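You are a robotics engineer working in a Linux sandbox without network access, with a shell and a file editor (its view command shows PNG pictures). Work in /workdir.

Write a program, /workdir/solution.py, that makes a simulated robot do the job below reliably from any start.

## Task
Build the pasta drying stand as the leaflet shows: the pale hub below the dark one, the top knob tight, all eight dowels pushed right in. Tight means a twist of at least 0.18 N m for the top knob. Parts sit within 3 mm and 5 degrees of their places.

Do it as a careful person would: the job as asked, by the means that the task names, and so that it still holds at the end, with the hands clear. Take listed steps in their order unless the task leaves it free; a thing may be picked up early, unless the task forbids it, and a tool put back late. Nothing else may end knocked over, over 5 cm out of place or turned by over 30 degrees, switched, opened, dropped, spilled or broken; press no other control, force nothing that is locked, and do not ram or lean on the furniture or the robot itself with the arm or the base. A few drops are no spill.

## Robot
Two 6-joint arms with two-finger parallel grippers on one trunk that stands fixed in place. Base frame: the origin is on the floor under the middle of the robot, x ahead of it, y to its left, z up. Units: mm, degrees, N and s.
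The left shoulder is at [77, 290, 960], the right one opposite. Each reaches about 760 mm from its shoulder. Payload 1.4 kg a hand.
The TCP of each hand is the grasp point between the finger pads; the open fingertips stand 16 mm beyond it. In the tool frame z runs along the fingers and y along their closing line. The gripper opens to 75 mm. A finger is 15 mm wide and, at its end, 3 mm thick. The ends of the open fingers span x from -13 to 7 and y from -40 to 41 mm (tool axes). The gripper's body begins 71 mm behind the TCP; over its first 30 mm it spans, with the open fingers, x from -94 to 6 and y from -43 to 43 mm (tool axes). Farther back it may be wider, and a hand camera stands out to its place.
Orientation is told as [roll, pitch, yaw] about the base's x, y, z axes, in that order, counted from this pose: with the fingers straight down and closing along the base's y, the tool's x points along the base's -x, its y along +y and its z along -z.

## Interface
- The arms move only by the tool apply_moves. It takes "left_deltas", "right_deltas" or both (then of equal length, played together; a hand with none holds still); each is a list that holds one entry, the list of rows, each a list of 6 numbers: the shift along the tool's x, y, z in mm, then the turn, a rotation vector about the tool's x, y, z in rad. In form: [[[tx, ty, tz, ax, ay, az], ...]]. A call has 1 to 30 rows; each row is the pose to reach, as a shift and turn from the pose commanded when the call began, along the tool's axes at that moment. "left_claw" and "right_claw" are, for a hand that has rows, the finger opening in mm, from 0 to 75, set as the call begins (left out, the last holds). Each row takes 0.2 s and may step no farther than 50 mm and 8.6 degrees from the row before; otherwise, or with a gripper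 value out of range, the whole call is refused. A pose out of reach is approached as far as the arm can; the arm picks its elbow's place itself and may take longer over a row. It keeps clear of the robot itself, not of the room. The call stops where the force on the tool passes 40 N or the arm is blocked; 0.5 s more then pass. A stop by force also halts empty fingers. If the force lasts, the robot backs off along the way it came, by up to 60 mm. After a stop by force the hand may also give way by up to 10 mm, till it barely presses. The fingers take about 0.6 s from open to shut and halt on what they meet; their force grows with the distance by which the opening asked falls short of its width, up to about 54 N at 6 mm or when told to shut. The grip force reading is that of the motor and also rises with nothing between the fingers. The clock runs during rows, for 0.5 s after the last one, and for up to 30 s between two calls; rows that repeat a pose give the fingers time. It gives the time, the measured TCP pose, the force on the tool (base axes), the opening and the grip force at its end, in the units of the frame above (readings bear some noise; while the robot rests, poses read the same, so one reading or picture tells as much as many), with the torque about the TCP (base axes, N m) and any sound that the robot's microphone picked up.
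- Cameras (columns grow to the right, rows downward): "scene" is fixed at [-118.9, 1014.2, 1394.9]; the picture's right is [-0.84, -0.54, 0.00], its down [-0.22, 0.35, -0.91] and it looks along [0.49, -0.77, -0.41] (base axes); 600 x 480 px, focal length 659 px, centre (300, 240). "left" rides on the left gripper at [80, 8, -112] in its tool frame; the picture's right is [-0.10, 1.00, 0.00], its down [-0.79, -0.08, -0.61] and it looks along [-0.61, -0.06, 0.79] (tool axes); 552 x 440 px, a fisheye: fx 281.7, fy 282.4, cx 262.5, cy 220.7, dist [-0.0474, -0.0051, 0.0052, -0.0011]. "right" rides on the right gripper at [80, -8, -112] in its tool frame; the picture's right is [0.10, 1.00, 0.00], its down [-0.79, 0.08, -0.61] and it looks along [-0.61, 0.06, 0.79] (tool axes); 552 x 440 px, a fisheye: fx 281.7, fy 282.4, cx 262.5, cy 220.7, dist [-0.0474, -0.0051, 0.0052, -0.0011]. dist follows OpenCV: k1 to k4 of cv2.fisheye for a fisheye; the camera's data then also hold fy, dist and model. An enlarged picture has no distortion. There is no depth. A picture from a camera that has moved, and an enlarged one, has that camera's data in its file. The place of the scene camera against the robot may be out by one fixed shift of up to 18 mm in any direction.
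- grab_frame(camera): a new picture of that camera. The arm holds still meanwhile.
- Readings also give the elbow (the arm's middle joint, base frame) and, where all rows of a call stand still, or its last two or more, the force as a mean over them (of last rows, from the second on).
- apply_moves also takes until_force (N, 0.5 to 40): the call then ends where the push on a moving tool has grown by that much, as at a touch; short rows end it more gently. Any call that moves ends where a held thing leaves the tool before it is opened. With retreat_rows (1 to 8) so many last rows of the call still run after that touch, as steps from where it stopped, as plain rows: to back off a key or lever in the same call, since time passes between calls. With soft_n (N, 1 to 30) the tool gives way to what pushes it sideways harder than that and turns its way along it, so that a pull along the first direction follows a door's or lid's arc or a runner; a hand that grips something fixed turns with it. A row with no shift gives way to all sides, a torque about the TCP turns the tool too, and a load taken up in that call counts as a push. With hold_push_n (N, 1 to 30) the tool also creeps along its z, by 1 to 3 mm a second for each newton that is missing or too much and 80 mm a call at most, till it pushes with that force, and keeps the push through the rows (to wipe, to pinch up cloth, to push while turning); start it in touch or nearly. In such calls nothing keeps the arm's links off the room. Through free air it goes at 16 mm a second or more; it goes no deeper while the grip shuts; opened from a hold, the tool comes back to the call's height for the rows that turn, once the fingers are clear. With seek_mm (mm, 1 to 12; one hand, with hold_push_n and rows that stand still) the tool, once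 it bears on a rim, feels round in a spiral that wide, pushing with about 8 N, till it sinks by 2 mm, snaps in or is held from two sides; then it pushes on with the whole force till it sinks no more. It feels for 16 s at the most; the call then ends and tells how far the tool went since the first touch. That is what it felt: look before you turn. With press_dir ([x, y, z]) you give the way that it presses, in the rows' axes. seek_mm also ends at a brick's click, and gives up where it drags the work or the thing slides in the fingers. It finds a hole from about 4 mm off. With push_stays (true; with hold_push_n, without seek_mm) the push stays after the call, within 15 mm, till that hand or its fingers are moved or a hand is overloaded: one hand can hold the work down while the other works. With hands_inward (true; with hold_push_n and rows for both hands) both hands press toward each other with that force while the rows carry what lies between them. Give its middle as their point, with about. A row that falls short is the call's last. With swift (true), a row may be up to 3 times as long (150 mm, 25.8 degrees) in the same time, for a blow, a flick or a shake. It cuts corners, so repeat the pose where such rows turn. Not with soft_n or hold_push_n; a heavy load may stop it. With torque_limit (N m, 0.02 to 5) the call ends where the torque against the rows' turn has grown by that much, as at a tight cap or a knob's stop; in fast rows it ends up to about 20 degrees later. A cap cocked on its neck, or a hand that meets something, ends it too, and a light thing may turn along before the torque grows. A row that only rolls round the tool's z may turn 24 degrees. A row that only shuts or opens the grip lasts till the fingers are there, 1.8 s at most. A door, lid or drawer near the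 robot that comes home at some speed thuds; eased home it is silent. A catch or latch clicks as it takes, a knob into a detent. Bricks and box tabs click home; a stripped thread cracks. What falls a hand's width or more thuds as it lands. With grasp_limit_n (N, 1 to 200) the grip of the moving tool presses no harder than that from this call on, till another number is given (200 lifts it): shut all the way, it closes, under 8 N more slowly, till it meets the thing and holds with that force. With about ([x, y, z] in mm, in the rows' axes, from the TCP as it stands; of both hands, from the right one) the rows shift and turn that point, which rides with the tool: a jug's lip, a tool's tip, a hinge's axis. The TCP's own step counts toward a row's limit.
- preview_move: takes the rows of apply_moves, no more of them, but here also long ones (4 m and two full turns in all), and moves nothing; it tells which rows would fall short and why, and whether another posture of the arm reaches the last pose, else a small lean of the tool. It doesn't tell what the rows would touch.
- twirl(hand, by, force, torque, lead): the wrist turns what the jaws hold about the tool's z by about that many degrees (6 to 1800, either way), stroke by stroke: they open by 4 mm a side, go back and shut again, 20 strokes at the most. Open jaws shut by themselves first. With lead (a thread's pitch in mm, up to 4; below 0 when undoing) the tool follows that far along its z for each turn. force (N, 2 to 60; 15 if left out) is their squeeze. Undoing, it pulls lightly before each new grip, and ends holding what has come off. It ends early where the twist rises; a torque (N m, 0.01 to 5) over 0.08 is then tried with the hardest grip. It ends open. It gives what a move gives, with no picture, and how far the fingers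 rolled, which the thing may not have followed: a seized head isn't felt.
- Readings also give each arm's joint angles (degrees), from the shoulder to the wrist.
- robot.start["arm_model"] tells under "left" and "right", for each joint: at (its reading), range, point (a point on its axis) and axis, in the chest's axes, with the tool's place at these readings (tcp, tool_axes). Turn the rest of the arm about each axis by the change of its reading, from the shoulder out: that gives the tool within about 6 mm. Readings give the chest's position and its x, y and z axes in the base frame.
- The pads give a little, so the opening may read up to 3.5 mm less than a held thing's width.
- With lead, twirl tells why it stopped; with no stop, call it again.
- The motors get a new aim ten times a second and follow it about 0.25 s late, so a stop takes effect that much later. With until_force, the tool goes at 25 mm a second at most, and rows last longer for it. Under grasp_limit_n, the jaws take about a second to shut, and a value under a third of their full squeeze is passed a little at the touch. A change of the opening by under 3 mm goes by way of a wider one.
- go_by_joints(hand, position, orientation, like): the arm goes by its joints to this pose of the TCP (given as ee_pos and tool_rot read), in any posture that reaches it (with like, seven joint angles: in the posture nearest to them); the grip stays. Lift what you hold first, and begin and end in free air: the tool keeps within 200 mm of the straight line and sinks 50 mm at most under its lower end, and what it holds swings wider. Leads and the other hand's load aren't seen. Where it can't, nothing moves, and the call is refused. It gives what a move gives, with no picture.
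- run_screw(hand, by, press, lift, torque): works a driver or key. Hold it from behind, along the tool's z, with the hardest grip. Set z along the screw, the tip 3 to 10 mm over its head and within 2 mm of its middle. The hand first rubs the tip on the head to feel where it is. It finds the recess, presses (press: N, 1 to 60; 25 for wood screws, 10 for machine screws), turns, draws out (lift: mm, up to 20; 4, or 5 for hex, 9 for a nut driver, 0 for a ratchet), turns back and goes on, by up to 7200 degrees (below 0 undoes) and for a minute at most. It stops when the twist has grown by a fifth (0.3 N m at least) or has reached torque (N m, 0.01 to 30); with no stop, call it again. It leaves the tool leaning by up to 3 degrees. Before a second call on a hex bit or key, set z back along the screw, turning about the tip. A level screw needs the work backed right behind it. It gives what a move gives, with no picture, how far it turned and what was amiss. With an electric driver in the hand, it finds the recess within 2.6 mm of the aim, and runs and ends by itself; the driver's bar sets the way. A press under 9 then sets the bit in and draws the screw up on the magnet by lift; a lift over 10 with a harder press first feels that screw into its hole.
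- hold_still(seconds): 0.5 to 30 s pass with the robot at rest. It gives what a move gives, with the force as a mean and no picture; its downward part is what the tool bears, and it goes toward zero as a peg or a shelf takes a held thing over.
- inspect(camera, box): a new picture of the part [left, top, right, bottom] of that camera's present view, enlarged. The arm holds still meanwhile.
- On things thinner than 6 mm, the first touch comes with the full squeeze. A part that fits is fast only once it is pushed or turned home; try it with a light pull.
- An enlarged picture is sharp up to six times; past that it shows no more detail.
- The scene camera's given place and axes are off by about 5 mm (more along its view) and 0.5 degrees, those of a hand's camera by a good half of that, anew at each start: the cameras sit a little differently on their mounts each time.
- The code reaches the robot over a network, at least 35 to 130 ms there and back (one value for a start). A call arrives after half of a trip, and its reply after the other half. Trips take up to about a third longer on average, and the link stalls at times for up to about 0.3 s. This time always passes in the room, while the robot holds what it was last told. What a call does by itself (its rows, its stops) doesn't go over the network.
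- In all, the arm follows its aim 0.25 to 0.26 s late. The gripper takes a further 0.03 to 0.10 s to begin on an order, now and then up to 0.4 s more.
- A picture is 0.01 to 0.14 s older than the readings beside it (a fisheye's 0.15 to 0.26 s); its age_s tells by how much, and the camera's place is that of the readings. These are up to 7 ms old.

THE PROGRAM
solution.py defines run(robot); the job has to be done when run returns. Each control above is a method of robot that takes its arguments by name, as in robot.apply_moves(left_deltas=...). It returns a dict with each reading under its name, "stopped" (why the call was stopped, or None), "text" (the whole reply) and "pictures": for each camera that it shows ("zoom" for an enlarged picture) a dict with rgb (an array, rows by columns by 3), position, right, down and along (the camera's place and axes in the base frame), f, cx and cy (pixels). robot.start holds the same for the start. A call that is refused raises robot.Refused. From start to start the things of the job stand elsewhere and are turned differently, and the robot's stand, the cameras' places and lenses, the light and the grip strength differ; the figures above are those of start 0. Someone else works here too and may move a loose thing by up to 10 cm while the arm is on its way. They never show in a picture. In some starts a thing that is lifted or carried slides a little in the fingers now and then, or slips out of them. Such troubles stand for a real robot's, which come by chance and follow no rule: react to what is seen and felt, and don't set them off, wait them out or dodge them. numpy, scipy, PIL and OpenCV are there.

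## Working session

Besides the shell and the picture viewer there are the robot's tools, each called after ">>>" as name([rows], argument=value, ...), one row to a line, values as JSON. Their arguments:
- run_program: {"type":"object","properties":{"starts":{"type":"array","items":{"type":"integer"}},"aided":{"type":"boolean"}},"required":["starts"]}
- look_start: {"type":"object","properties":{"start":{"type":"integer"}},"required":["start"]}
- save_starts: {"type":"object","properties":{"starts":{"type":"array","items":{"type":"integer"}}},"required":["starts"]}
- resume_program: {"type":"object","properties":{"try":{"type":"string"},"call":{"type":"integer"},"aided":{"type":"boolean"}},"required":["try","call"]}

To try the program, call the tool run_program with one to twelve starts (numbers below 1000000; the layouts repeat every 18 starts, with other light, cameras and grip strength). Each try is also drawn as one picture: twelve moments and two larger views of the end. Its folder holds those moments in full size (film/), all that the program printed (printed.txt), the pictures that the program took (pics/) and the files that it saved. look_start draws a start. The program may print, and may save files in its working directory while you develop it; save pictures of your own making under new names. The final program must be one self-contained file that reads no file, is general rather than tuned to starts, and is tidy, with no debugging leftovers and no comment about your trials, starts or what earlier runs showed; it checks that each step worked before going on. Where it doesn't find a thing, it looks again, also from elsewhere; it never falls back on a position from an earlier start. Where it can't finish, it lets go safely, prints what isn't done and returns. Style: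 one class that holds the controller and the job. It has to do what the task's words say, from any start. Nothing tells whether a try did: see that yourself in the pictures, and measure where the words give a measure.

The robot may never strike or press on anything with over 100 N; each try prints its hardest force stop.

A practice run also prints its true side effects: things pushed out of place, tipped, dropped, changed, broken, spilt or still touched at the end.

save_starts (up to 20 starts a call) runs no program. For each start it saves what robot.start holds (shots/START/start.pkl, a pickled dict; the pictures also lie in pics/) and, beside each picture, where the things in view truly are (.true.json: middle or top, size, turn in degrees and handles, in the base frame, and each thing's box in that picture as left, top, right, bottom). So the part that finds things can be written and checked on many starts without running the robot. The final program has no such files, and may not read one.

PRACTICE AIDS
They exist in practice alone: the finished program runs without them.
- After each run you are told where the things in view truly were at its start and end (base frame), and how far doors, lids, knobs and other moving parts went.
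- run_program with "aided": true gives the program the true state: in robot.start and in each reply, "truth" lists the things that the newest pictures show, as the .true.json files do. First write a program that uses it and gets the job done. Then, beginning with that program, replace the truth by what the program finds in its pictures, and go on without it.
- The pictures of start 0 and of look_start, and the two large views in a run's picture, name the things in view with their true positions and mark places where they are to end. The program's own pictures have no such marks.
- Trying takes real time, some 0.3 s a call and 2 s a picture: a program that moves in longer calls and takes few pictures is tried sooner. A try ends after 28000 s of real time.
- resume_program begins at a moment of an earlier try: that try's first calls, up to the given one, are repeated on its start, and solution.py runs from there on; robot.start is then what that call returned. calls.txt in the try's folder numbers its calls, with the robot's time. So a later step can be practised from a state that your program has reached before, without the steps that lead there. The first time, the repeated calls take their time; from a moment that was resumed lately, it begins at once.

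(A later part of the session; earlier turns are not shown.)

```bash
cd /workdir; ls; wc -l src/*.py; cat src/h_job.py
```

```text
build.py
dev
old
pics
runs
shots
solution.py
src
start0
v
   177 src/a_space.py
   216 src/b_shapes.py
   449 src/c_vision.py
   323 src/d_sense.py
   231 src/e_move.py
   292 src/f_plan.py
   378 src/g_fit.py
   412 src/h_job.py
  2478 total
from g_fit import *

RUNNING_TWIST, FINAL_TWIST = 0.25, 0.45
ATTEMPTS = 8


class Job(Fitter):

    # ------------------------------------------------------------ the knob

    def reach_knob(self, arm, heading, tilt):
        """Puts the open fingers round the knob on the stand."""
        tool = self.round_knob(arm, heading, tilt)
        if apart(arm.world, tool)[0] > 20:
            self.travel(arm, arm.joints_for(tool @ shift(z=-45)), 56)
            self.see_stand(arm)
            self.slide(arm, self.round_knob(arm, heading, tilt))
        else:
            headings = np.linspace(self.knob_heading(arm), heading, 20)
            self.follow(arm, np.vstack([arm.world[None], self.round_knob(arm, headings[1:], tilt)]), 40, claw=52)

    def knob_heading(self, arm):
        now, ahead = arm.world[:2, 2], self.round_knob(arm, 0, 45)[:2, 2]
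        return np.degrees(np.arctan2(ahead[0] * now[1] - ahead[1] * now[0], ahead @ now))

    def pinch_knob(self, arm, force):
        self.grip(arm, 0, force)
        if not self.fills(arm, self.one("knob")):
            raise Blocked("the knob is not between the fingers")

    def stroke(self, arm, tilt, first, last, limit, pace=40):
        """Takes a new hold of the knob and turns it clockwise. Gives the degrees turned, and whether the twist ended it."""
        self.reach_knob(arm, first, tilt)
        self.pinch_knob(arm, 100 * limit + 5)
        start, stopped = self.knob_heading(arm), False
        try:
            self.follow(arm, self.round_knob(arm, np.linspace(first, last, 20), tilt), pace, torque_limit=limit)
        except Blocked as reason:
            if not (stopped := "torque" in str(reason)):
                raise
        self.note("stroke", round(start - self.knob_heading(arm)), stopped, self.reply[arm.name + "_wrist_torque"])
        return start - self.knob_heading(arm), stopped

    def see_stand(self, arm, doubt=1.0):
        """Looks at the stand's top with one camera."""
        knob, stand = self.one("knob"), self.riders(self.one("foot"))
        for dowel in set(self.named("dowel")) & set(stand):
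            self.belief.loosen(dowel, spread((0.7, 0.7, 0.3), (0.6, 0.6, 0)))
        for doubt in (doubt, 4, 10):
            self.loosen_stand(doubt)
            met = self.observe([arm], self.extent(knob, self.one("dark")), [knob], stand)
            self.note("stand", twist(self.one("foot").world)[[0, 1, 5]] / spread(1, 1)[[0, 1, 5]], "knob", knob.local[:3, 3])
            if len(met) > 1:
                return met
        raise Blocked("the stand cannot be made out")

    def knob_gap(self, arm):
        """How far the knob stands above the disc."""
        knob = self.one("knob")
        for _ in range(2):
            self.belief.loosen(knob, spread((0.1, 0.1, 1), 0.2))
            if knob in self.see_stand(arm):
                break
        return (inv(self.one("disc").world) @ knob.world)[2, 3] - 5

    def hold_foot(self, arm):
        """Grips a bar of the foot, so that the stand does not turn with the knob."""
        cost, bar, grip = self.foot_hold(arm, 6 / (1 + self.tries))
        if np.isinf(cost):
            raise Blocked("the foot cannot be held")
        self.travel(arm, arm.joints_for(bar.world @ grip @ shift(z=-45)), 68)
        planned = bar.world
        self.loosen_stand(2)
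        self.look_around(arm)
        seen = bar in self.observe([arm], self.extent(bar), [bar], self.riders(self.one("foot"))) or self.tries > 3
        if not seen or np.greater(apart(planned, bar.world), (20, 10)).any():
            raise Blocked("the stand is not where it was")
        self.slide(arm, bar.world @ grip)
        self.settle(arm, bar.world @ grip, within=2, rounds=2)
        self.grip(arm, 0)
        if not self.fills(arm, bar):
            raise Blocked("the foot is not between the fingers")

    def on_stud(self, m):
        state = self.see(m)
        return state[2] < -4.5 and np.hypot(*state[:2]) < 4

    def leave_knob(self, m):
        """Lets go of the knob if it is on its stud, and tells whether it is."""
        if not self.on_stud(m):
            return False
        self.let_go(m.arm)
        self.belief.hang(m.thing, m.host)
        return True

    def start_thread(self, m):
        """Sets the knob on the stud, turns it back until it drops, and then on until the thread has taken."""
        for _ in range(3):
            self.aim(m)
            if (state := self.land(m, KNOB_SEARCH))[2] < -3 and self.on_stud(m):
                heading = state[5] + np.degrees(twist(inv(m.frame) @ ...))
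            self.back_out(m)
            self.see(m)
        raise Blocked("the knob does not go onto the stud")

    def tighten(self):
        """Runs the knob down to the disc and turns it tight, while the other hand holds the foot."""
        knob, arm, holder = self.one("knob"), self.turner, self.feeder
        self.park(holder)
        tilt, first, last = self.knob_stroke(arm)
        self.reach_knob(arm, 0, tilt)
        self.hold_foot(holder)
        tilt, first, last = self.knob_stroke(arm)
        gap, idle = self.knob_gap(arm), 0
        while idle < 3:
            for _ in range(6):
                turned, stopped = self.stroke(arm, tilt, first, last, RUNNING_TWIST + 0.05 * idle)
                knob.local = knob.local @ shift(z=-turned / 360)
                if stopped:
                    break
            self.reach_knob(arm, first, tilt)
            gap, before = self.knob_gap(arm), gap
            self.note("gap", gap)
            if stopped and gap < 0.7 and self.stroke(arm, tilt, first, first - 40, FINAL_TWIST, 10)[1]:
                self.tight = True
                self.let_go(arm)
                self.let_go(holder)
                self.withdraw(holder)
                return
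            idle = idle + 1 if gap > before - 0.2 else 0
        raise Blocked("the knob does not get tight")

    # ------------------------------------------------------------ the dowels

    def loose_dowels(self):
        return self.dowels_in(None)

    def dowels_in(self, hub):
        return [dowel for dowel in self.named("dowel") if dowel.parent is hub]

    def hole_of(self, dowel):
        return min(HOLES[dowel.parent.name], key=lambda mouth: angle(mouth[:3, 3], dowel.local[:3, 3]))

    def empty_holes(self, hub):
        taken = [self.hole_of(dowel) for dowel in self.dowels_in(hub)]
        return np.array([mouth for mouth in HOLES[hub.name] if not any((mouth == other).all() for other in taken)])

    def face_hole(self, hub, mouths, tool):
        """Turns the stand by its knob until one of some holes suits a grip on a dowel, and holds it there."""
        arm, holder, foot, angles = self.feeder, self.turner, self.one("foot"), np.arange(0, 360, 15)
        for _ in range(12):
            costs = [self.dowel_seat(hub, mouths, tool, -turn)[0] + 0.5 * (turn > 0) + turn / 400 for turn in angles]
            self.note("face", np.array(costs))
            if not np.isfinite(costs).any():
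                break
            if not (turn := angles[np.argmin(costs)]):
                if not holder.gripping:
                    self.reach_knob(holder, HOLD_HEADING * SIDE[holder.name], self.knob_tilt(holder))
                    self.settle(holder, self.knob_hold(holder), within=1.5, rounds=2)
                    self.pinch_knob(holder, 40)
                return
            self.park(arm)
            tilt, first, last = self.knob_stroke(holder)
            last = max(last, 0 - turn)
            turned, _ = self.stroke(holder, tilt, min(first, last + turn), last, FINAL_TWIST, 25)
            foot.local = foot.local @ rot("z", -turned)
            self.reach_knob(holder, HOLD_HEADING * SIDE[holder.name], self.knob_tilt(holder))
            self.see_stand(holder, 3)
        raise Blocked(f"no hole of the {hub.name} hub can be reached")

    def dowel_grip(self, dowel):
        """The cost and the grip by which a dowel is best taken."""
        tools, cost = self.picks(self.feeder, dowel)
        return (cost[0], tools[0]) if len(tools) else (np.inf, None)

    def take_dowel(self):
        """Takes the handiest dowel; first of all one that has fallen near the stand, while it can still be reached."""
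        if self.lacking("dowel") and (self.tries or not self.loose_dowels()):
            self.survey(["dowel"], self.last_seen.get("dowel"))
        choices = [(cost + apart(self.feeder.root, dowel.world)[0] / 40 - 20 * (dowel.world[2, 3] < TABLE + 12), dowel, grip)
                   for dowel in self.loose_dowels() for cost, grip in [self.dowel_grip(dowel)]]
        if not choices:
            raise Blocked("a dowel is not to be found")
        _, dowel, grip = min(choices, key=lambda choice: choice[0])
        if grip is None:
            self.let_go(self.turner)
            self.put_aside(dowel, lambda dowel: self.dowel_grip(dowel)[0])
            raise Blocked("a dowel lay out of reach")
        self.pick(self.feeder, dowel, grip)

    def dowel_mating(self, dowel, hub, mouths, tool):
        """Sets the stand ready for a dowel in a grip to go into one of some holes."""
        if not self.turner.gripping or np.isinf(self.dowel_seat(hub, mouths, tool)[0]):
            self.face_hole(hub, mouths, tool)
        _, mouth, seat = self.dowel_seat(hub, mouths, tool)
        self.mating = Mating(self.feeder, dowel, hub, seat, mouth, HOLE_DEPTH)
        self.mating.brace = self.turner.joints
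        return self.mating

    def add_dowel(self, hub):
        arm, mouths = self.feeder, self.empty_holes(hub)
        if not len(mouths):
            return
        if not arm.held:
            self.face_hole(hub, mouths, USUAL_DOWEL_GRIP)
            self.take_dowel()
        self.present(m := self.dowel_mating(arm.held, hub, mouths, inv(arm.held.local)))
        for search in (0, 1.5, 2.5):
            self.aim(m)
            height = self.land(m, search)[2]
            if self.push(m, (placed(height=height), PUSH), (4, deeper := placed(height=height - 5), PUSH), (3, deeper, PUSH))[2] < -6:
                if self.push_home(m):
                    return self.leave(m)
            self.back_out(m)
            self.see(m)
        raise Blocked("the dowel does not go in")

    def inspect_dowel(self, dowel):
        """Measures how far a dowel in a hub stands out of its place; one that is gone is forgotten."""
        hub, mouth = dowel.parent, self.hole_of(dowel)
        points = carry(hub.world @ mouth, [[0, 0, z] for z in (5, 70, 140)])
        arm = min(self.arms, key=lambda arm: apart(arm.root, dowel.world)[0])
        if self.tries % 2:
            arm = self.other(arm)
        self.park(self.other(arm))
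        lookouts = self.lookouts(arm, points, points[2] - points[0], self.other(arm).joints)
        if not any(self.try_travel(arm, q, 75) for q in lookouts[self.tries:][:30:6]):
            raise Blocked("a dowel cannot be seen")
        for doubt in (1, 3):
            self.belief.loosen(dowel, doubt * spread((1, 1, 2), (1, 1, 0)))
            self.loosen_stand(0.5 * doubt)
            met = self.observe([arm], self.extent(dowel, hub), [dowel, hub], self.riders(self.one("foot")))
            if {dowel, hub} <= met:
                dowel.out = (inv(mouth) @ dowel.local)[2, 3] - 80 + HOLE_DEPTH
                self.note("OUT", hub.name, round(dowel.out, 2), self.belief.doubt(dowel, hub).round(1), dowel.world[:3, 3].round())
                return
        if self.tries < 2:
            raise Blocked("a dowel cannot be made out")
        self.setbacks += 1
        self.forget(dowel)

    def push_dowel(self, dowel):
        """Pushes a dowel that has worked its way out right in again."""
        hub, arm = dowel.parent, self.feeder
        if dowel in self.things and hub.name in HOLES:
            m = self.dowel_mating(dowel, hub, self.hole_of(dowel)[None], USUAL_DOWEL_GRIP)
            self.belief.reset(dowel, hub, m.mouth @ shift(z=dowel.out) @ inv(m.mouth) @ m.rest, spread(1.5, 1.5))
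            self.travel(arm, arm.joints_for(dowel.world @ USUAL_DOWEL_GRIP @ shift(z=-40)), 30)
            self.see(m)
            self.push_again(m, USUAL_DOWEL_GRIP)
            self.leave(m)
            dowel.out = 0.0

    # ------------------------------------------------------------ the steps of the leaflet

    def first_look(self):
        """Learns how the cameras sit on the hands, and where everything lies."""
        for arm in self.arms:
            self.travel(arm, arm.outlook(*OUTLOOKS[0]), 75)
            self.wide_view(arm)
            view = self.close_view(arm, self.extent(*arm.fingers)[:16])
            self.belief.fit([(view, finger) for finger in arm.fingers], arm.parts, (5, 4, 3, 2, 1.3, 1))
        self.survey(NAMES, least=8)
        self.finish_chart()

    def lay_foot(self):
        """Moves the drilled foot bar to where the stand is to be built."""
        for name in NAMES:
            self.find(name)
        self.feeder, self.turner = sorted(self.arms, key=lambda arm: apart(arm.root, self.one("dowel").world)[0])
        if self.site is None:
            self.site = self.choose_site()
        if np.greater(apart(self.one("foot").world, self.site), (8, 6)).any():
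            self.make_room("foot", self.site)
            if self.settings_down(self.one("foot"), self.site[None])[0].cost > (50 if self.holder_of("foot") else 5):
                self.put_aside(self.one("foot"), lambda foot: self.settings_down(foot, self.site[None])[0].cost)
            self.move(self.one("foot"), self.site[None])
        self.site = self.one("foot").world

    def holder_of(self, name):
        return next((arm for arm in self.arms if arm.held and arm.held.name == name), None)

    def fit(self, name):
        """Puts a part into its seat."""
        host, seats, mouth, depth = SEATS[name]
        if self.find(name).parent is self.find(host):
            return
        thing, self.site = self.one(name), self.one("foot").world
        if name == "cross" and not self.holder_of(name):
            self.make_room(name, self.site @ seats[0], name)
        for limit in (4.5 if thing.parent is None and name == "cross" else 8, 50, 50):
            self.note("plan", name, self.fitting(thing)[1] and self.fitting(thing)[1].name, self.fitting(thing)[0])
            if self.fitting(thing).cost < limit:
                break
            self.put_aside(thing, lambda thing: self.fitting(thing).cost)
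        _, arm, grip, index = self.fitting(thing)
        if arm is None:
            raise Blocked(f"the {name} cannot be taken to its seat")
        if arm.held is not thing:
            self.pick(arm, thing, grip)
            better = self.fitting(thing)
            index = better.index if better.arm else index
        m = self.mating = Mating(arm, thing, self.one(host), seats[index], mouth, depth)
        self.present(m)
        if name == "knob":
            return self.start_thread(m)
        for mirror in (list(self.drag_ways(m)) * 4)[self.tries % 2:][:3]:
            if self.enter(m, mirror) and self.push_home(m):
                return self.leave(m)
            self.back_out(m)
            self.see(m)
        raise Blocked(f"the {name} does not go in")

    def recover(self):
        """After trouble: frees what is still held from its seat, opens the other hands and takes them off the work."""
        m, self.mating = self.mating, None
        at_seat = m and m.arm.held is m.thing and np.hypot(*m.state()[:2]) < 25 and m.state()[2] < 10
        for arm in sorted(self.arms, key=lambda arm: arm.held is None):
            thing = arm.held
            if thing and self.fills(arm, thing):
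                if at_seat and not (thing.name == "knob" and self.leave_knob(m)):
                    self.back_out(m)
                elif self.extent(thing)[:, 2].min() < TABLE + 30:
                    self.slide(arm, shift(z=HOVER) @ arm.world)
            elif thing:
                self.forget(thing)
                self.let_go(arm)
                self.withdraw(arm)
                if at_seat:
                    self.look_for_fallen(m)
            elif arm.gripping or self.clearance(arm, arm.joints, arm.width) < 15:
                self.let_go(arm)
                self.withdraw(arm, 40 + 60 * min(arm.dead_ends, 3))

    def look_for_fallen(self, m):
        """A part that slipped out at its seat may have fallen into it."""
        self.things = self.things + [m.thing]
        self.belief.reset(m.thing, m.host, m.seat @ shift(z=5.5 * (m.thing.name == "knob")), spread(1, 1))
        try:
            state = self.see(m)
            if np.hypot(*state[:2]) < 2.6 and state[2] < (-4.5 if m.thing.name == "knob" else 2.6 - m.depth):
                return
        except Blocked:
            pass
        self.forget(m.thing)

    def persist(self, step, *arguments):
        """Does a step, and tries it again after trouble."""
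        for self.tries in range(ATTEMPTS):
            try:
                if self.tries:
                    self.recover()
                for arm in self.arms:
                    if arm.held and self.tries in (3, 6):  # a new grip may do better
                        self.put_aside(arm.held)
                step(*arguments)
                self.mating, self.left.dead_ends, self.right.dead_ends = None, 0, 0
                self.note("DONE", step.__name__, *arguments)
                return
            except (Blocked, self.robot.Refused) as trouble:
                self.setbacks += 1
                print(f"Trouble: {(reason := trouble)}")
                self.note("TROUBLE", trouble)
        raise GiveUp(reason)

    def build(self):
        self.persist(self.first_look)
        self.persist(self.lay_foot)
        for name in SEATS:
            self.persist(self.fit, name)
        self.persist(self.tighten)
        self.add_dowels()

    def add_dowels(self):
        """Fills both hubs, looks the dowels over, and puts right those that have not stayed in."""
        for last_round in (False, False, True):
            for hub in map(self.one, HOLES):
                while len(self.dowels_in(hub)) < 4:
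                    self.persist(self.add_dowel, hub)
            self.persist(self.clear_hands)
            dowels = sorted(self.named("dowel"), key=lambda dowel: dowel.world[1, 3])
            for dowel in dowels:
                self.persist(self.inspect_dowel, dowel)
            out = [dowel for dowel in dowels if dowel.out > MOST_OUT]
            if last_round or not out and not self.lacking("dowel"):
                return
            for dowel in out:
                self.persist(self.push_dowel, dowel)

    def clear_hands(self):
        """Puts down what is still held, and takes both hands away from the work."""
        self.recover()
        for arm in self.arms:
            if arm.held:
                self.put_aside(arm.held)
        for arm in self.arms:
            self.park(arm)

    def undone(self):
        """What is left of the job."""
        left = [f"the {name} is not fitted" for name in SEATS if not (self.one(name) and self.one(name).parent in self.named(SEATS[name][0]))]
        left += [] if self.tight else ["the knob is not tight"]
        counts = {hub: sum(dowel.parent in self.named(hub) and dowel.out <= MOST_OUT for dowel in self.named("dowel")) for hub in HOLES}
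        return left + [f"the {hub} hub has only {count} dowels right in" for hub, count in counts.items() if count < 4]

    def run(self):
        for task in (self.build, lambda: self.persist(self.clear_hands)):
            try:
                task()
            except GiveUp as reason:
                print(f"Giving up: {reason}.")
        print("Not done: " + "; ".join(self.undone()) + "." if self.undone() else "The stand is built.")
```

```bash
cd /workdir; cat src/g_fit.py
```

```text
from f_plan import *


class Mating:
    """A held part on its way into its seat on a host.

    Places are told in the frame of the mouth, where the part enters: z leads out of it."""

    def __init__(self, arm, thing, host, seat, mouth, depth):
        self.arm, self.thing, self.host, self.seat, self.mouth, self.depth = arm, thing, host, seat, mouth, depth
        self.tip = inv(seat) @ shift(*(-depth * mouth[:3, 2])) @ mouth
        self.rest = mouth @ DROOP @ inv(mouth) @ seat if thing.name == "dowel" else seat
        self.brace, self.touch = None, None  # where the other arm holds the stand; how a hand pushes a part that it does not hold

    @property
    def frame(self):
        return self.host.world @ self.mouth

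    @property
    def tip_in_hand(self):
        return (self.thing.local if self.touch is None else inv(self.touch)) @ self.tip

    def tools(self, states):
        """Tool poses that put the part's tip at states: shifts in mm and turns in degrees."""
        return self.frame @ untwist(states * spread(1, 1)) @ inv(self.tip_in_hand)

    def state(self):
        return twist(inv(self.frame) @ self.thing.world @ self.tip) / spread(1, 1)

    def astray(self):
        """The state, counted from that of the part at rest in its seat."""
        return self.state() - twist(inv(self.mouth) @ self.rest @ self.tip) / spread(1, 1)

    def surroundings(self, radius, heights):
        radius *= 1.5 if self.thing.name == "cross" else 1.0
        return carry(self.frame, np.vstack([np.c_[polygon(radius, 4), np.full(4, z)] for z in heights]))

    def scene(self):
        """The points round which the cameras are to look."""
        if self.thing.name == "dowel":
            return self.surroundings(35, (-25, 50)) if self.arm.held else self.surroundings(18, (-35, 150))
        sunk = min(self.state()[2], 0) if self.host.name == "post" else 0
        return self.surroundings(35, (sunk - 25, max(sunk + 50, 10)))


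def placed(side=(0, 0), height=0.0, lean=(0, 0), turn=0.0):
    """The state of a part that leans by some degrees toward x and y."""
    return np.array([*side, height, -lean[1], lean[0], turn], float)


# The drag by which a part finds its seat: how far short of it the part starts, the way it is dragged, how it leans and
# how far the host may go along. The side that hangs low dips into the opening and stops the drag at the right place.
DRAGS = {
    "cross": ((6, 0), (1, 0), (3, 0), 2),
    "post": ((3.5, 3.5), (1, 1), (5.5, 5.5), 0),
    "rod": ((1.6, 1.6), (0.7, 0.7), (8, 8), 0),
    **dict.fromkeys(("pale", "spacer", "dark", "disc"), ((2.8, 2.8), (1, 1), (-5.5, -5.5), 20)),
}
# Rows and places of a search on a rim. They are wide, since the soft arm bends and the post leans before anything slides.
DOWEL_SEARCH = [(2, placed(carry(rot("z", 60 * k), [2.5 + 0.33 * k, 0, 0])[:2])) for k in range(13)] + [(4, placed())]
KNOB_SEARCH = [(7, placed(turn=KNOB_TURNS[0] / 2)), (5, placed((15, 0), turn=KNOB_TURNS[0] / 2)),
               (10, placed((-15, 0), turn=KNOB_TURNS[0])), (5, placed(turn=KNOB_TURNS[0])), (3, placed(turn=KNOB_TURNS[0]))]
REST, PUSH = 0 * UP, -2.5 * UP


class Fitter(Planner):

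    # ------------------------------------------------------------ taking and leaving things

    def survey(self, names, near=None, least=0):
        """Looks from one place after another until the named parts are known."""
        places = [(arm, arm.outlook(*outlook)) for outlook in OUTLOOKS for arm in self.arms if not arm.gripping]
        if near is not None:
            places.sort(key=lambda place: np.hypot(*(forward(place[0].name, place[1])[:2, 3] + [40, 0] - near[:2])))
        for count, (arm, q) in enumerate(places):
            if count >= least and not any(map(self.lacking, names)):
                break
            if self.clearance(arm, q, 75, ignore=self.things) < 25 and not self.other(arm).gripping:
                self.park(self.other(arm))
            if self.clearance(arm, q, 75) > 20 and self.try_travel(arm, q, 75):
                view = self.look_around(arm, names)
                if count < least:
                    self.chart(view)

    def find(self, name):
        if self.lacking(name):
            self.survey([name, "block"] if name == "rod" else [name], self.last_seen.get(name))
        if not self.named(name):
            raise Blocked(f"the {name} is not to be found")
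        return self.one(name)

    @staticmethod
    def fills(arm, thing):
        """Whether the fingers stand as they would with a thing between them."""
        return -4.5 < arm.width - WIDTHS[thing.name] < 10

    def examine(self, arm, thing):
        """Looks closely at a thing that lies under a hand, and finds out anew how it is turned if its holes are off."""
        if thing not in self.observe([arm], self.extent(thing), [thing], arm.fingers):
            self.belief.loosen(thing, spread(2, 3))
            if thing not in self.observe([arm], self.extent(thing), [thing], arm.fingers):
                self.forget(thing.chain()[-1])
                raise Blocked(f"the {thing.name} is not where it was")
        sighting = next(s for s in self.sightings if s.body is thing)
        if (sighting.kind == 2).sum() > 12 and sighting.share(2) < 0.55 and thing.parent is None:
            saved, results = self.belief.save(), []
            for turn in LYING[thing.name].variants:
                self.belief.reset(thing, None, thing.local @ turn, spread(1, (0.5, 0.5, 8)))
                for seen in self.belief.fit([(sighting.view, thing)], self.blockers(), (3, 2, 1.3, 1)):
                    results.append((seen.share() + seen.share(2), self.belief.save()))
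                self.belief.load(saved)
            self.belief.load(max(results, key=lambda result: result[0], default=(0, saved))[1])
            self.note("turn checked", [round(r[0], 2) for r in results])

    def pick(self, arm, thing, grip):
        if not self.other(arm).gripping:
            self.park(self.other(arm))
        planned = thing.world
        self.travel(arm, arm.joints_for(shift(z=HOVER) @ planned @ grip), self.opening(thing))
        self.loosen_on_table(thing.chain()[-1], 2, 2)
        self.look_around(arm)
        if thing in self.things:
            self.examine(arm, thing)
        if thing not in self.things or np.greater(apart(planned @ grip, thing.world @ grip), (20, 12)).any():
            raise Blocked(f"the {thing.name} lies otherwise than it did")
        self.slide(arm, shift(z=8) @ thing.world @ grip)
        self.settle(arm, shift(z=8) @ thing.world @ grip, within=2.5, rounds=1)
        self.examine(arm, thing)
        self.settle(arm, thing.world @ grip, within=1.3)
        self.note("pick error", thing.name, twist(inv(thing.world @ grip) @ arm.world) / spread(1, 1))
        self.grip(arm, 0)
        if not self.fills(arm, thing):
            self.loosen_on_table(thing.chain()[-1], 8, 8)
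            raise Blocked(f"the {thing.name} is not between the fingers")
        for rails in [fixture for fixture in self.fixtures if fixture.parent is thing]:
            rails.local, rails.parent = rails.world, None
        self.belief.hang(thing, arm)
        arm.held = thing
        if thing.name in (*BARS, "post"):  # the pads turn it square to themselves
            width = thing.local[:3, 1] * np.sign(thing.local[1, 1])
            thing.local = untwist(np.r_[0, 0, 0, np.cross(width, [0, 1, 0])]) @ thing.local
            thing.local[1, 3] = 0.0
        self.slide(arm, shift(z=HOVER) @ arm.world)
        self.check_hold(arm)
        self.note("held error", twist(inv(grip) @ inv(thing.local)) / spread(1, 1))

    def check_hold(self, arm):
        """Finds out how a thing sits in the hand."""
        thing = arm.held
        for doubt in (spread(1.5, 2), spread(5, 9)):
            if not self.fills(arm, thing):
                raise Blocked(f"the {thing.name} has slipped out")
            self.belief.loosen(thing, doubt, inv(thing.local))
            if thing in self.observe([arm], self.extent(thing), [thing], arm.fingers):
                return

    def let_go(self, arm, pushing=False):
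        width = np.clip(arm.width + 18, 44, 75) if arm.gripping else arm.width
        if not pushing:
            self.relax(arm)
        arm.held = None
        self.play(arm, [arm.command if pushing else self.aims(arm, arm.joints)] * 2, max(width, 26))

    def move(self, thing, places, liking=0.0):
        """Carries a thing to the best of some places on the table."""
        _, arm, grip, index = self.settings_down(thing, places, liking)[0]
        if arm is None:
            raise Blocked(f"the {thing.name} cannot be moved")
        if arm.held is not thing:
            self.pick(arm, thing, grip)
            better = self.settings_down(thing, places, liking)[0]
            index = better.index if better.arm else index
        place = places[index]
        self.travel(arm, arm.joints_for(shift(z=HOVER) @ place @ inv(thing.local)))
        self.check_hold(arm)
        self.look_around(arm)
        if self.room(thing.shape, place, [other for other in self.things if other is not thing]).min() < 4:
            raise Blocked(f"the place for the {thing.name} is taken")
        tools = shift(z=np.array([6, 3, 0, -2, -2, -2, -2])) @ place @ inv(thing.local)
        self.slide(arm, tools[0])
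        self.settle(arm, tools[0], within=2.5, rounds=1)
        self.press(arm, tools, np.linspace(REST, PUSH, len(tools)), carry(thing.local, thing.shape.balls[:, :3].mean(0)), 0.9)
        self.let_go(arm)
        self.belief.reset(thing, None, place, np.zeros(6))
        self.loosen_on_table(thing, 4, 3, abs(place[2, 2]) < 0.5 and thing.name != "post")
        self.withdraw(arm)
        self.examine(arm, thing)

    def put_aside(self, thing, use=None):
        self.note("put aside", thing.name)
        self.move(thing, *(self.handy_places(thing, use) if use else self.spare_places(thing)))

    def make_room(self, name, place, *but):
        """Puts aside the loose parts that lie where a part is to go."""
        for _ in range(3):
            loose = self.loose_things("foot", *but)
            gaps = self.room(SHAPES[name], place, loose)
            if gaps.min() < 10:
                self.put_aside(loose[gaps.argmin()])

    # ------------------------------------------------------------ fitting one part into another

    def loosen_stand(self, doubt):
        foot, post = self.one("foot"), self.one("post")
        self.belief.loosen(foot, spread((3 * doubt, 3 * doubt, 0.1), (0.1, 0.1, 1.5 * doubt)))
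        if post and post.parent is foot:
            self.belief.loosen(post, spread(0.1, (0.9, 0.9, 0.5)))

    def see(self, m, touched=True):
        """Looks at a mating, with ever wider doubts until it is made out, and gives its state."""
        for doubt in (1.0 * touched, 3, 8):
            if m.arm.held and not self.fills(m.arm, m.thing):
                raise Blocked(f"the {m.thing.name} has slipped out")
            if doubt:
                self.belief.loosen(m.thing, doubt * spread(0.7, 1.2), inv(m.thing.local) if m.arm.held else m.tip)
                self.loosen_stand(doubt)
            met = self.observe(self.arms, m.scene(), [m.thing, m.host], self.riders(self.one("foot")))
            if m.thing.name == "dowel" and m.thing in met and not m.arm.held:
                self.gauge(m.thing)
            self.note("SEEN", m.state(), self.belief.doubt(m.thing, m.host, m.tip).round(1), "foot", self.one("foot").world[:2, 3].round(1))
            host_checked = doubt or any(m.host in body.chain() for body in met - {m.thing})
            if m.thing in met and host_checked and self.belief.doubt(m.thing, m.host, m.tip)[:3].max() < 2:
                return m.state()
        self.look_around(self.other(m.arm))
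        raise Blocked(f"the {m.thing.name} cannot be made out")

    def present(self, m):
        """Brings a held part before its seat, and the other hand's camera to where it sees both."""
        helper = self.other(m.arm)
        if not helper.gripping:
            self.park(helper)
        self.travel(m.arm, m.arm.joints_for(m.tools(placed(height=32))))
        if not helper.gripping:
            points, end = m.surroundings(22, (2, 12)), LET_GO_HEIGHT.get(m.thing.name, 0) - m.depth
            sweep = [placed(height=end, turn=turn) for turn in (np.linspace(*KNOB_TURNS, 4) if m.thing.name == "knob" else [0])]
            lookouts = self.lookouts(helper, points, m.arm.camera.world[:3, 3] - points.mean(0), m.arm.joints_for(m.tools(np.array(sweep))))
            if not any(self.try_travel(helper, q, 75) for q in lookouts[self.tries:][:30:6]):
                raise Blocked(f"the seat of the {m.thing.name} cannot be seen")
        self.see(m)

    def push(self, m, start, *stages, shake=0.9):
        """Leads a mating from a start (state, force) through stages (rows, state, force)."""
        keys = np.array([np.r_[state, force] for *_, state, force in (start, *stages)])
        times = np.cumsum([0] + [rows for rows, *_ in stages])
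        rows = np.transpose([np.interp(np.arange(1, times[-1] + 1), times, key) for key in keys.T])
        forces, counter = rows[:, 6:] @ m.frame[:3, :3].T, None
        if m.brace is not None:
            share = (m.frame[2, 3] - TABLE) / (self.one("knob").world[2, 3] + 23 - TABLE)
            counter = self.aims(self.other(m.arm), np.tile(m.brace, (len(rows), 1)), -share * forces - 4 * UP)
        self.press(m.arm, m.tools(rows[:, :6]), forces, m.tip_in_hand[:3, 3], shake, counter)
        self.note("felt", m.state())
        return m.state()

    def drag(self, m, level, side, way, lean, play):
        """Sets the leaning part down beside its seat and drags it until it is caught, then rights it."""
        aim = placed(side, level - 1.5, lean)
        state = self.push(m, (placed(side, m.state()[2], lean), REST), (4, aim, REST), (3, aim, PUSH), (3, aim, PUSH))
        sunk = min(state[2], level) - 2.5
        while state[2] > sunk and state[:2] @ way < (2 + play) * way @ way and (aim - state)[:2] @ unit(way) < 9:
            state = self.push(m, (aim, PUSH), (4, (aim := aim + placed(3 * way)), PUSH), (1, aim, PUSH))
        along = np.r_[0.8 * unit(way) * (state[2] > sunk), 0]
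        upright, firm = placed(state[:2] * (not play or state[2] > sunk), state[2] - 2), along + 1.8 * PUSH
        state = self.push(m, (placed(state[:2], state[2], lean), PUSH + along), (8, upright, firm), (1, upright, firm))
        if state[2] > sunk - 2:
            twisted = [(rows, upright + placed(turn=turn), firm) for rows, turn in ((3, 2.5), (6, -2.5), (3, 0))]
            self.push(m, (upright, firm), *twisted)

    def drag_ways(self, m):
        """The ways to mirror a part's drag that the arm can follow, the easiest first."""
        ways, (short, _, lean, _) = np.array([[1, 1], [-1, 1], [1, -1], [-1, -1]]), DRAGS[m.thing.name]
        q = m.arm.joints_for(m.tools(np.array([placed(-way * short, 0, way * lean) for way in ways])))
        room = np.minimum(leeway(q), 12)
        q, ways, room = q[room > 2], ways[room > 2], room[room > 2]
        gap = self.clearance(m.arm, q, m.arm.width) if len(q) else 0
        return ways[np.argsort(-room - np.minimum(gap, 10), kind="stable")]

    def enter(self, m, mirror):
        """Lets a part find the mouth of its seat by dragging, and tells whether it has."""
        short, way, lean, play = DRAGS[m.thing.name]
        side, way, lean = -mirror * short, mirror * way, mirror * lean
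        if m.host.name == "post":
            self.slide(m.arm, m.tools(placed(height=19)))
            self.settle(m.arm, m.tools(placed(height=18)), m.tip_in_hand, 1.5, 2)
            self.see(m, False)
            self.slide(m.arm, m.tools(placed(height=8)), 5)
        self.slide(m.arm, m.tools(placed(side, 7, lean)), 10)
        self.see(m, False)
        self.settle(m.arm, m.tools(placed(side, 4, lean)), m.tip_in_hand, 1.5, 2)
        self.drag(m, 0, side, way, lean, play)
        state = self.see(m)
        for _ in range(4 * (m.thing.name == "cross")):  # half way down, one of the two notches has yet to take its bar
            if -18 < state[2] < -3:
                axis = np.eye(2)[np.abs(state[:2]).argmax()]
                off = state[:2] @ axis
                way = -np.sign(off) * axis
                self.drag(m, -15, -way * max(abs(off), 2.5), way, way * [3, -3], abs(off) + 3)
                state = self.see(m)
        return state[2] < (-18 if m.thing.name == "cross" else -3)

    def aim(self, m):
        """Brings a part's tip straight before the mouth."""
        self.slide(m.arm, m.tools(placed(height=8)))
        self.see(m, False)
        for _ in range(3):
            self.settle(m.arm, m.tools(placed(height=4)), m.tip_in_hand, 0.9)
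            if np.hypot(*self.see(m, False)[:2]) < 1.1:
                break

    def land(self, m, search):
        """Sets an aimed part's tip against the mouth. If it stays on the rim, it is rubbed round through a search."""
        aim = placed(height=-1.5)
        state = self.push(m, (placed(height=m.state()[2]), REST), (3, aim, REST), (3, aim, PUSH), (3, aim, PUSH), shake=1.1)
        if state[2] > -3:
            state = self.push(m, (aim, PUSH), *[(rows, aim + place, PUSH) for rows, place in search], shake=1.1)
        return state

    def push_home(self, m):
        """Leads an entered part all the way in, and tells whether it got there."""
        short = LET_GO_HEIGHT.get(m.thing.name, 0)
        end = placed(height=short - m.depth)
        for shake in (0.9, 1.5):
            if m.host.name == "post":
                yaw = np.degrees(np.arctan2(m.host.local[1, 0], m.host.local[0, 0]))
                self.belief.reset(m.host, m.host.parent, shift(z=15) @ rot("z", yaw), spread(0.2, 0.8))
            height, near = m.state()[2], end + placed(height=3)
            for _ in range(4):
                if height > end[2] + 5:
                    height = self.push(m, (placed(height=height), PUSH), (int((height - end[2]) / 7) + 3, near, PUSH),
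                                       (2, near, PUSH), shake=shake)[2]
            if not short:
                firm, last = (1.3 * PUSH, 0.5 * PUSH) if m.thing.name == "dowel" else (3 * PUSH, REST)
                self.push(m, (end, PUSH), (3, end, firm), (3, end, firm), (3, end, last), shake=shake)
            if self.see(m)[2] < end[2] + (12 if short else 3.5 if m.thing.name == "dowel" else 2.5):
                return True
        return False

    def back_out(self, m):
        """Draws a part out of its seat again."""
        state, clear = m.state(), 20 if m.host.name == "post" else 10
        out = placed(state[:2], clear)
        self.push(m, (state, REST), (int(abs(clear - state[2]) / 4) + 3, out, REST), (2, out, REST))

    def sits(self, m):
        """Whether a part that has been let go sits in its seat. It rides on its host from now on."""
        self.belief.reset(m.thing, m.host, m.rest, spread(1, 1))
        self.see(m)
        off = m.astray()
        self.note("SITS", off)
        if np.hypot(*off[:2]) > 2.6 or off[2] > (1.6 if m.thing.name == "dowel" else 2.6) or np.hypot(*off[3:5]) > 4.5:
            return False
        self.belief.tell(m.thing, m.host, m.rest, spread((2, 2, 0.5) if m.thing.name == "dowel" else 0.4, 1.5))
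        return True

    def push_again(self, m, grip):
        """Takes hold of a part that sticks out of its seat, and pushes it home."""
        self.slide(m.arm, m.thing.world @ grip)
        self.settle(m.arm, m.thing.world @ grip, within=1.5)
        self.grip(m.arm, 0)
        if not self.fills(m.arm, m.thing):
            raise Blocked(f"the {m.thing.name} is not between the fingers")
        self.belief.hang(m.thing, m.arm)
        m.arm.held = m.thing
        if not self.push_home(m):
            raise Blocked(f"the {m.thing.name} does not go home")

    def leave(self, m):
        """Lets go of a part that is home, and pushes it in anew if it does not stay there."""
        grip = inv(m.thing.local)
        for _ in range(3):
            self.let_go(m.arm, pushing=m.thing.name == "dowel")
            self.belief.reset(m.thing, m.host, m.rest, spread(1, 1))
            if m.brace is not None:
                self.relax(self.other(m.arm))
            self.withdraw(m.arm)
            if self.sits(m):
                return
            self.push_again(m, grip)
        raise Blocked(f"the {m.thing.name} does not stay in its seat")
```

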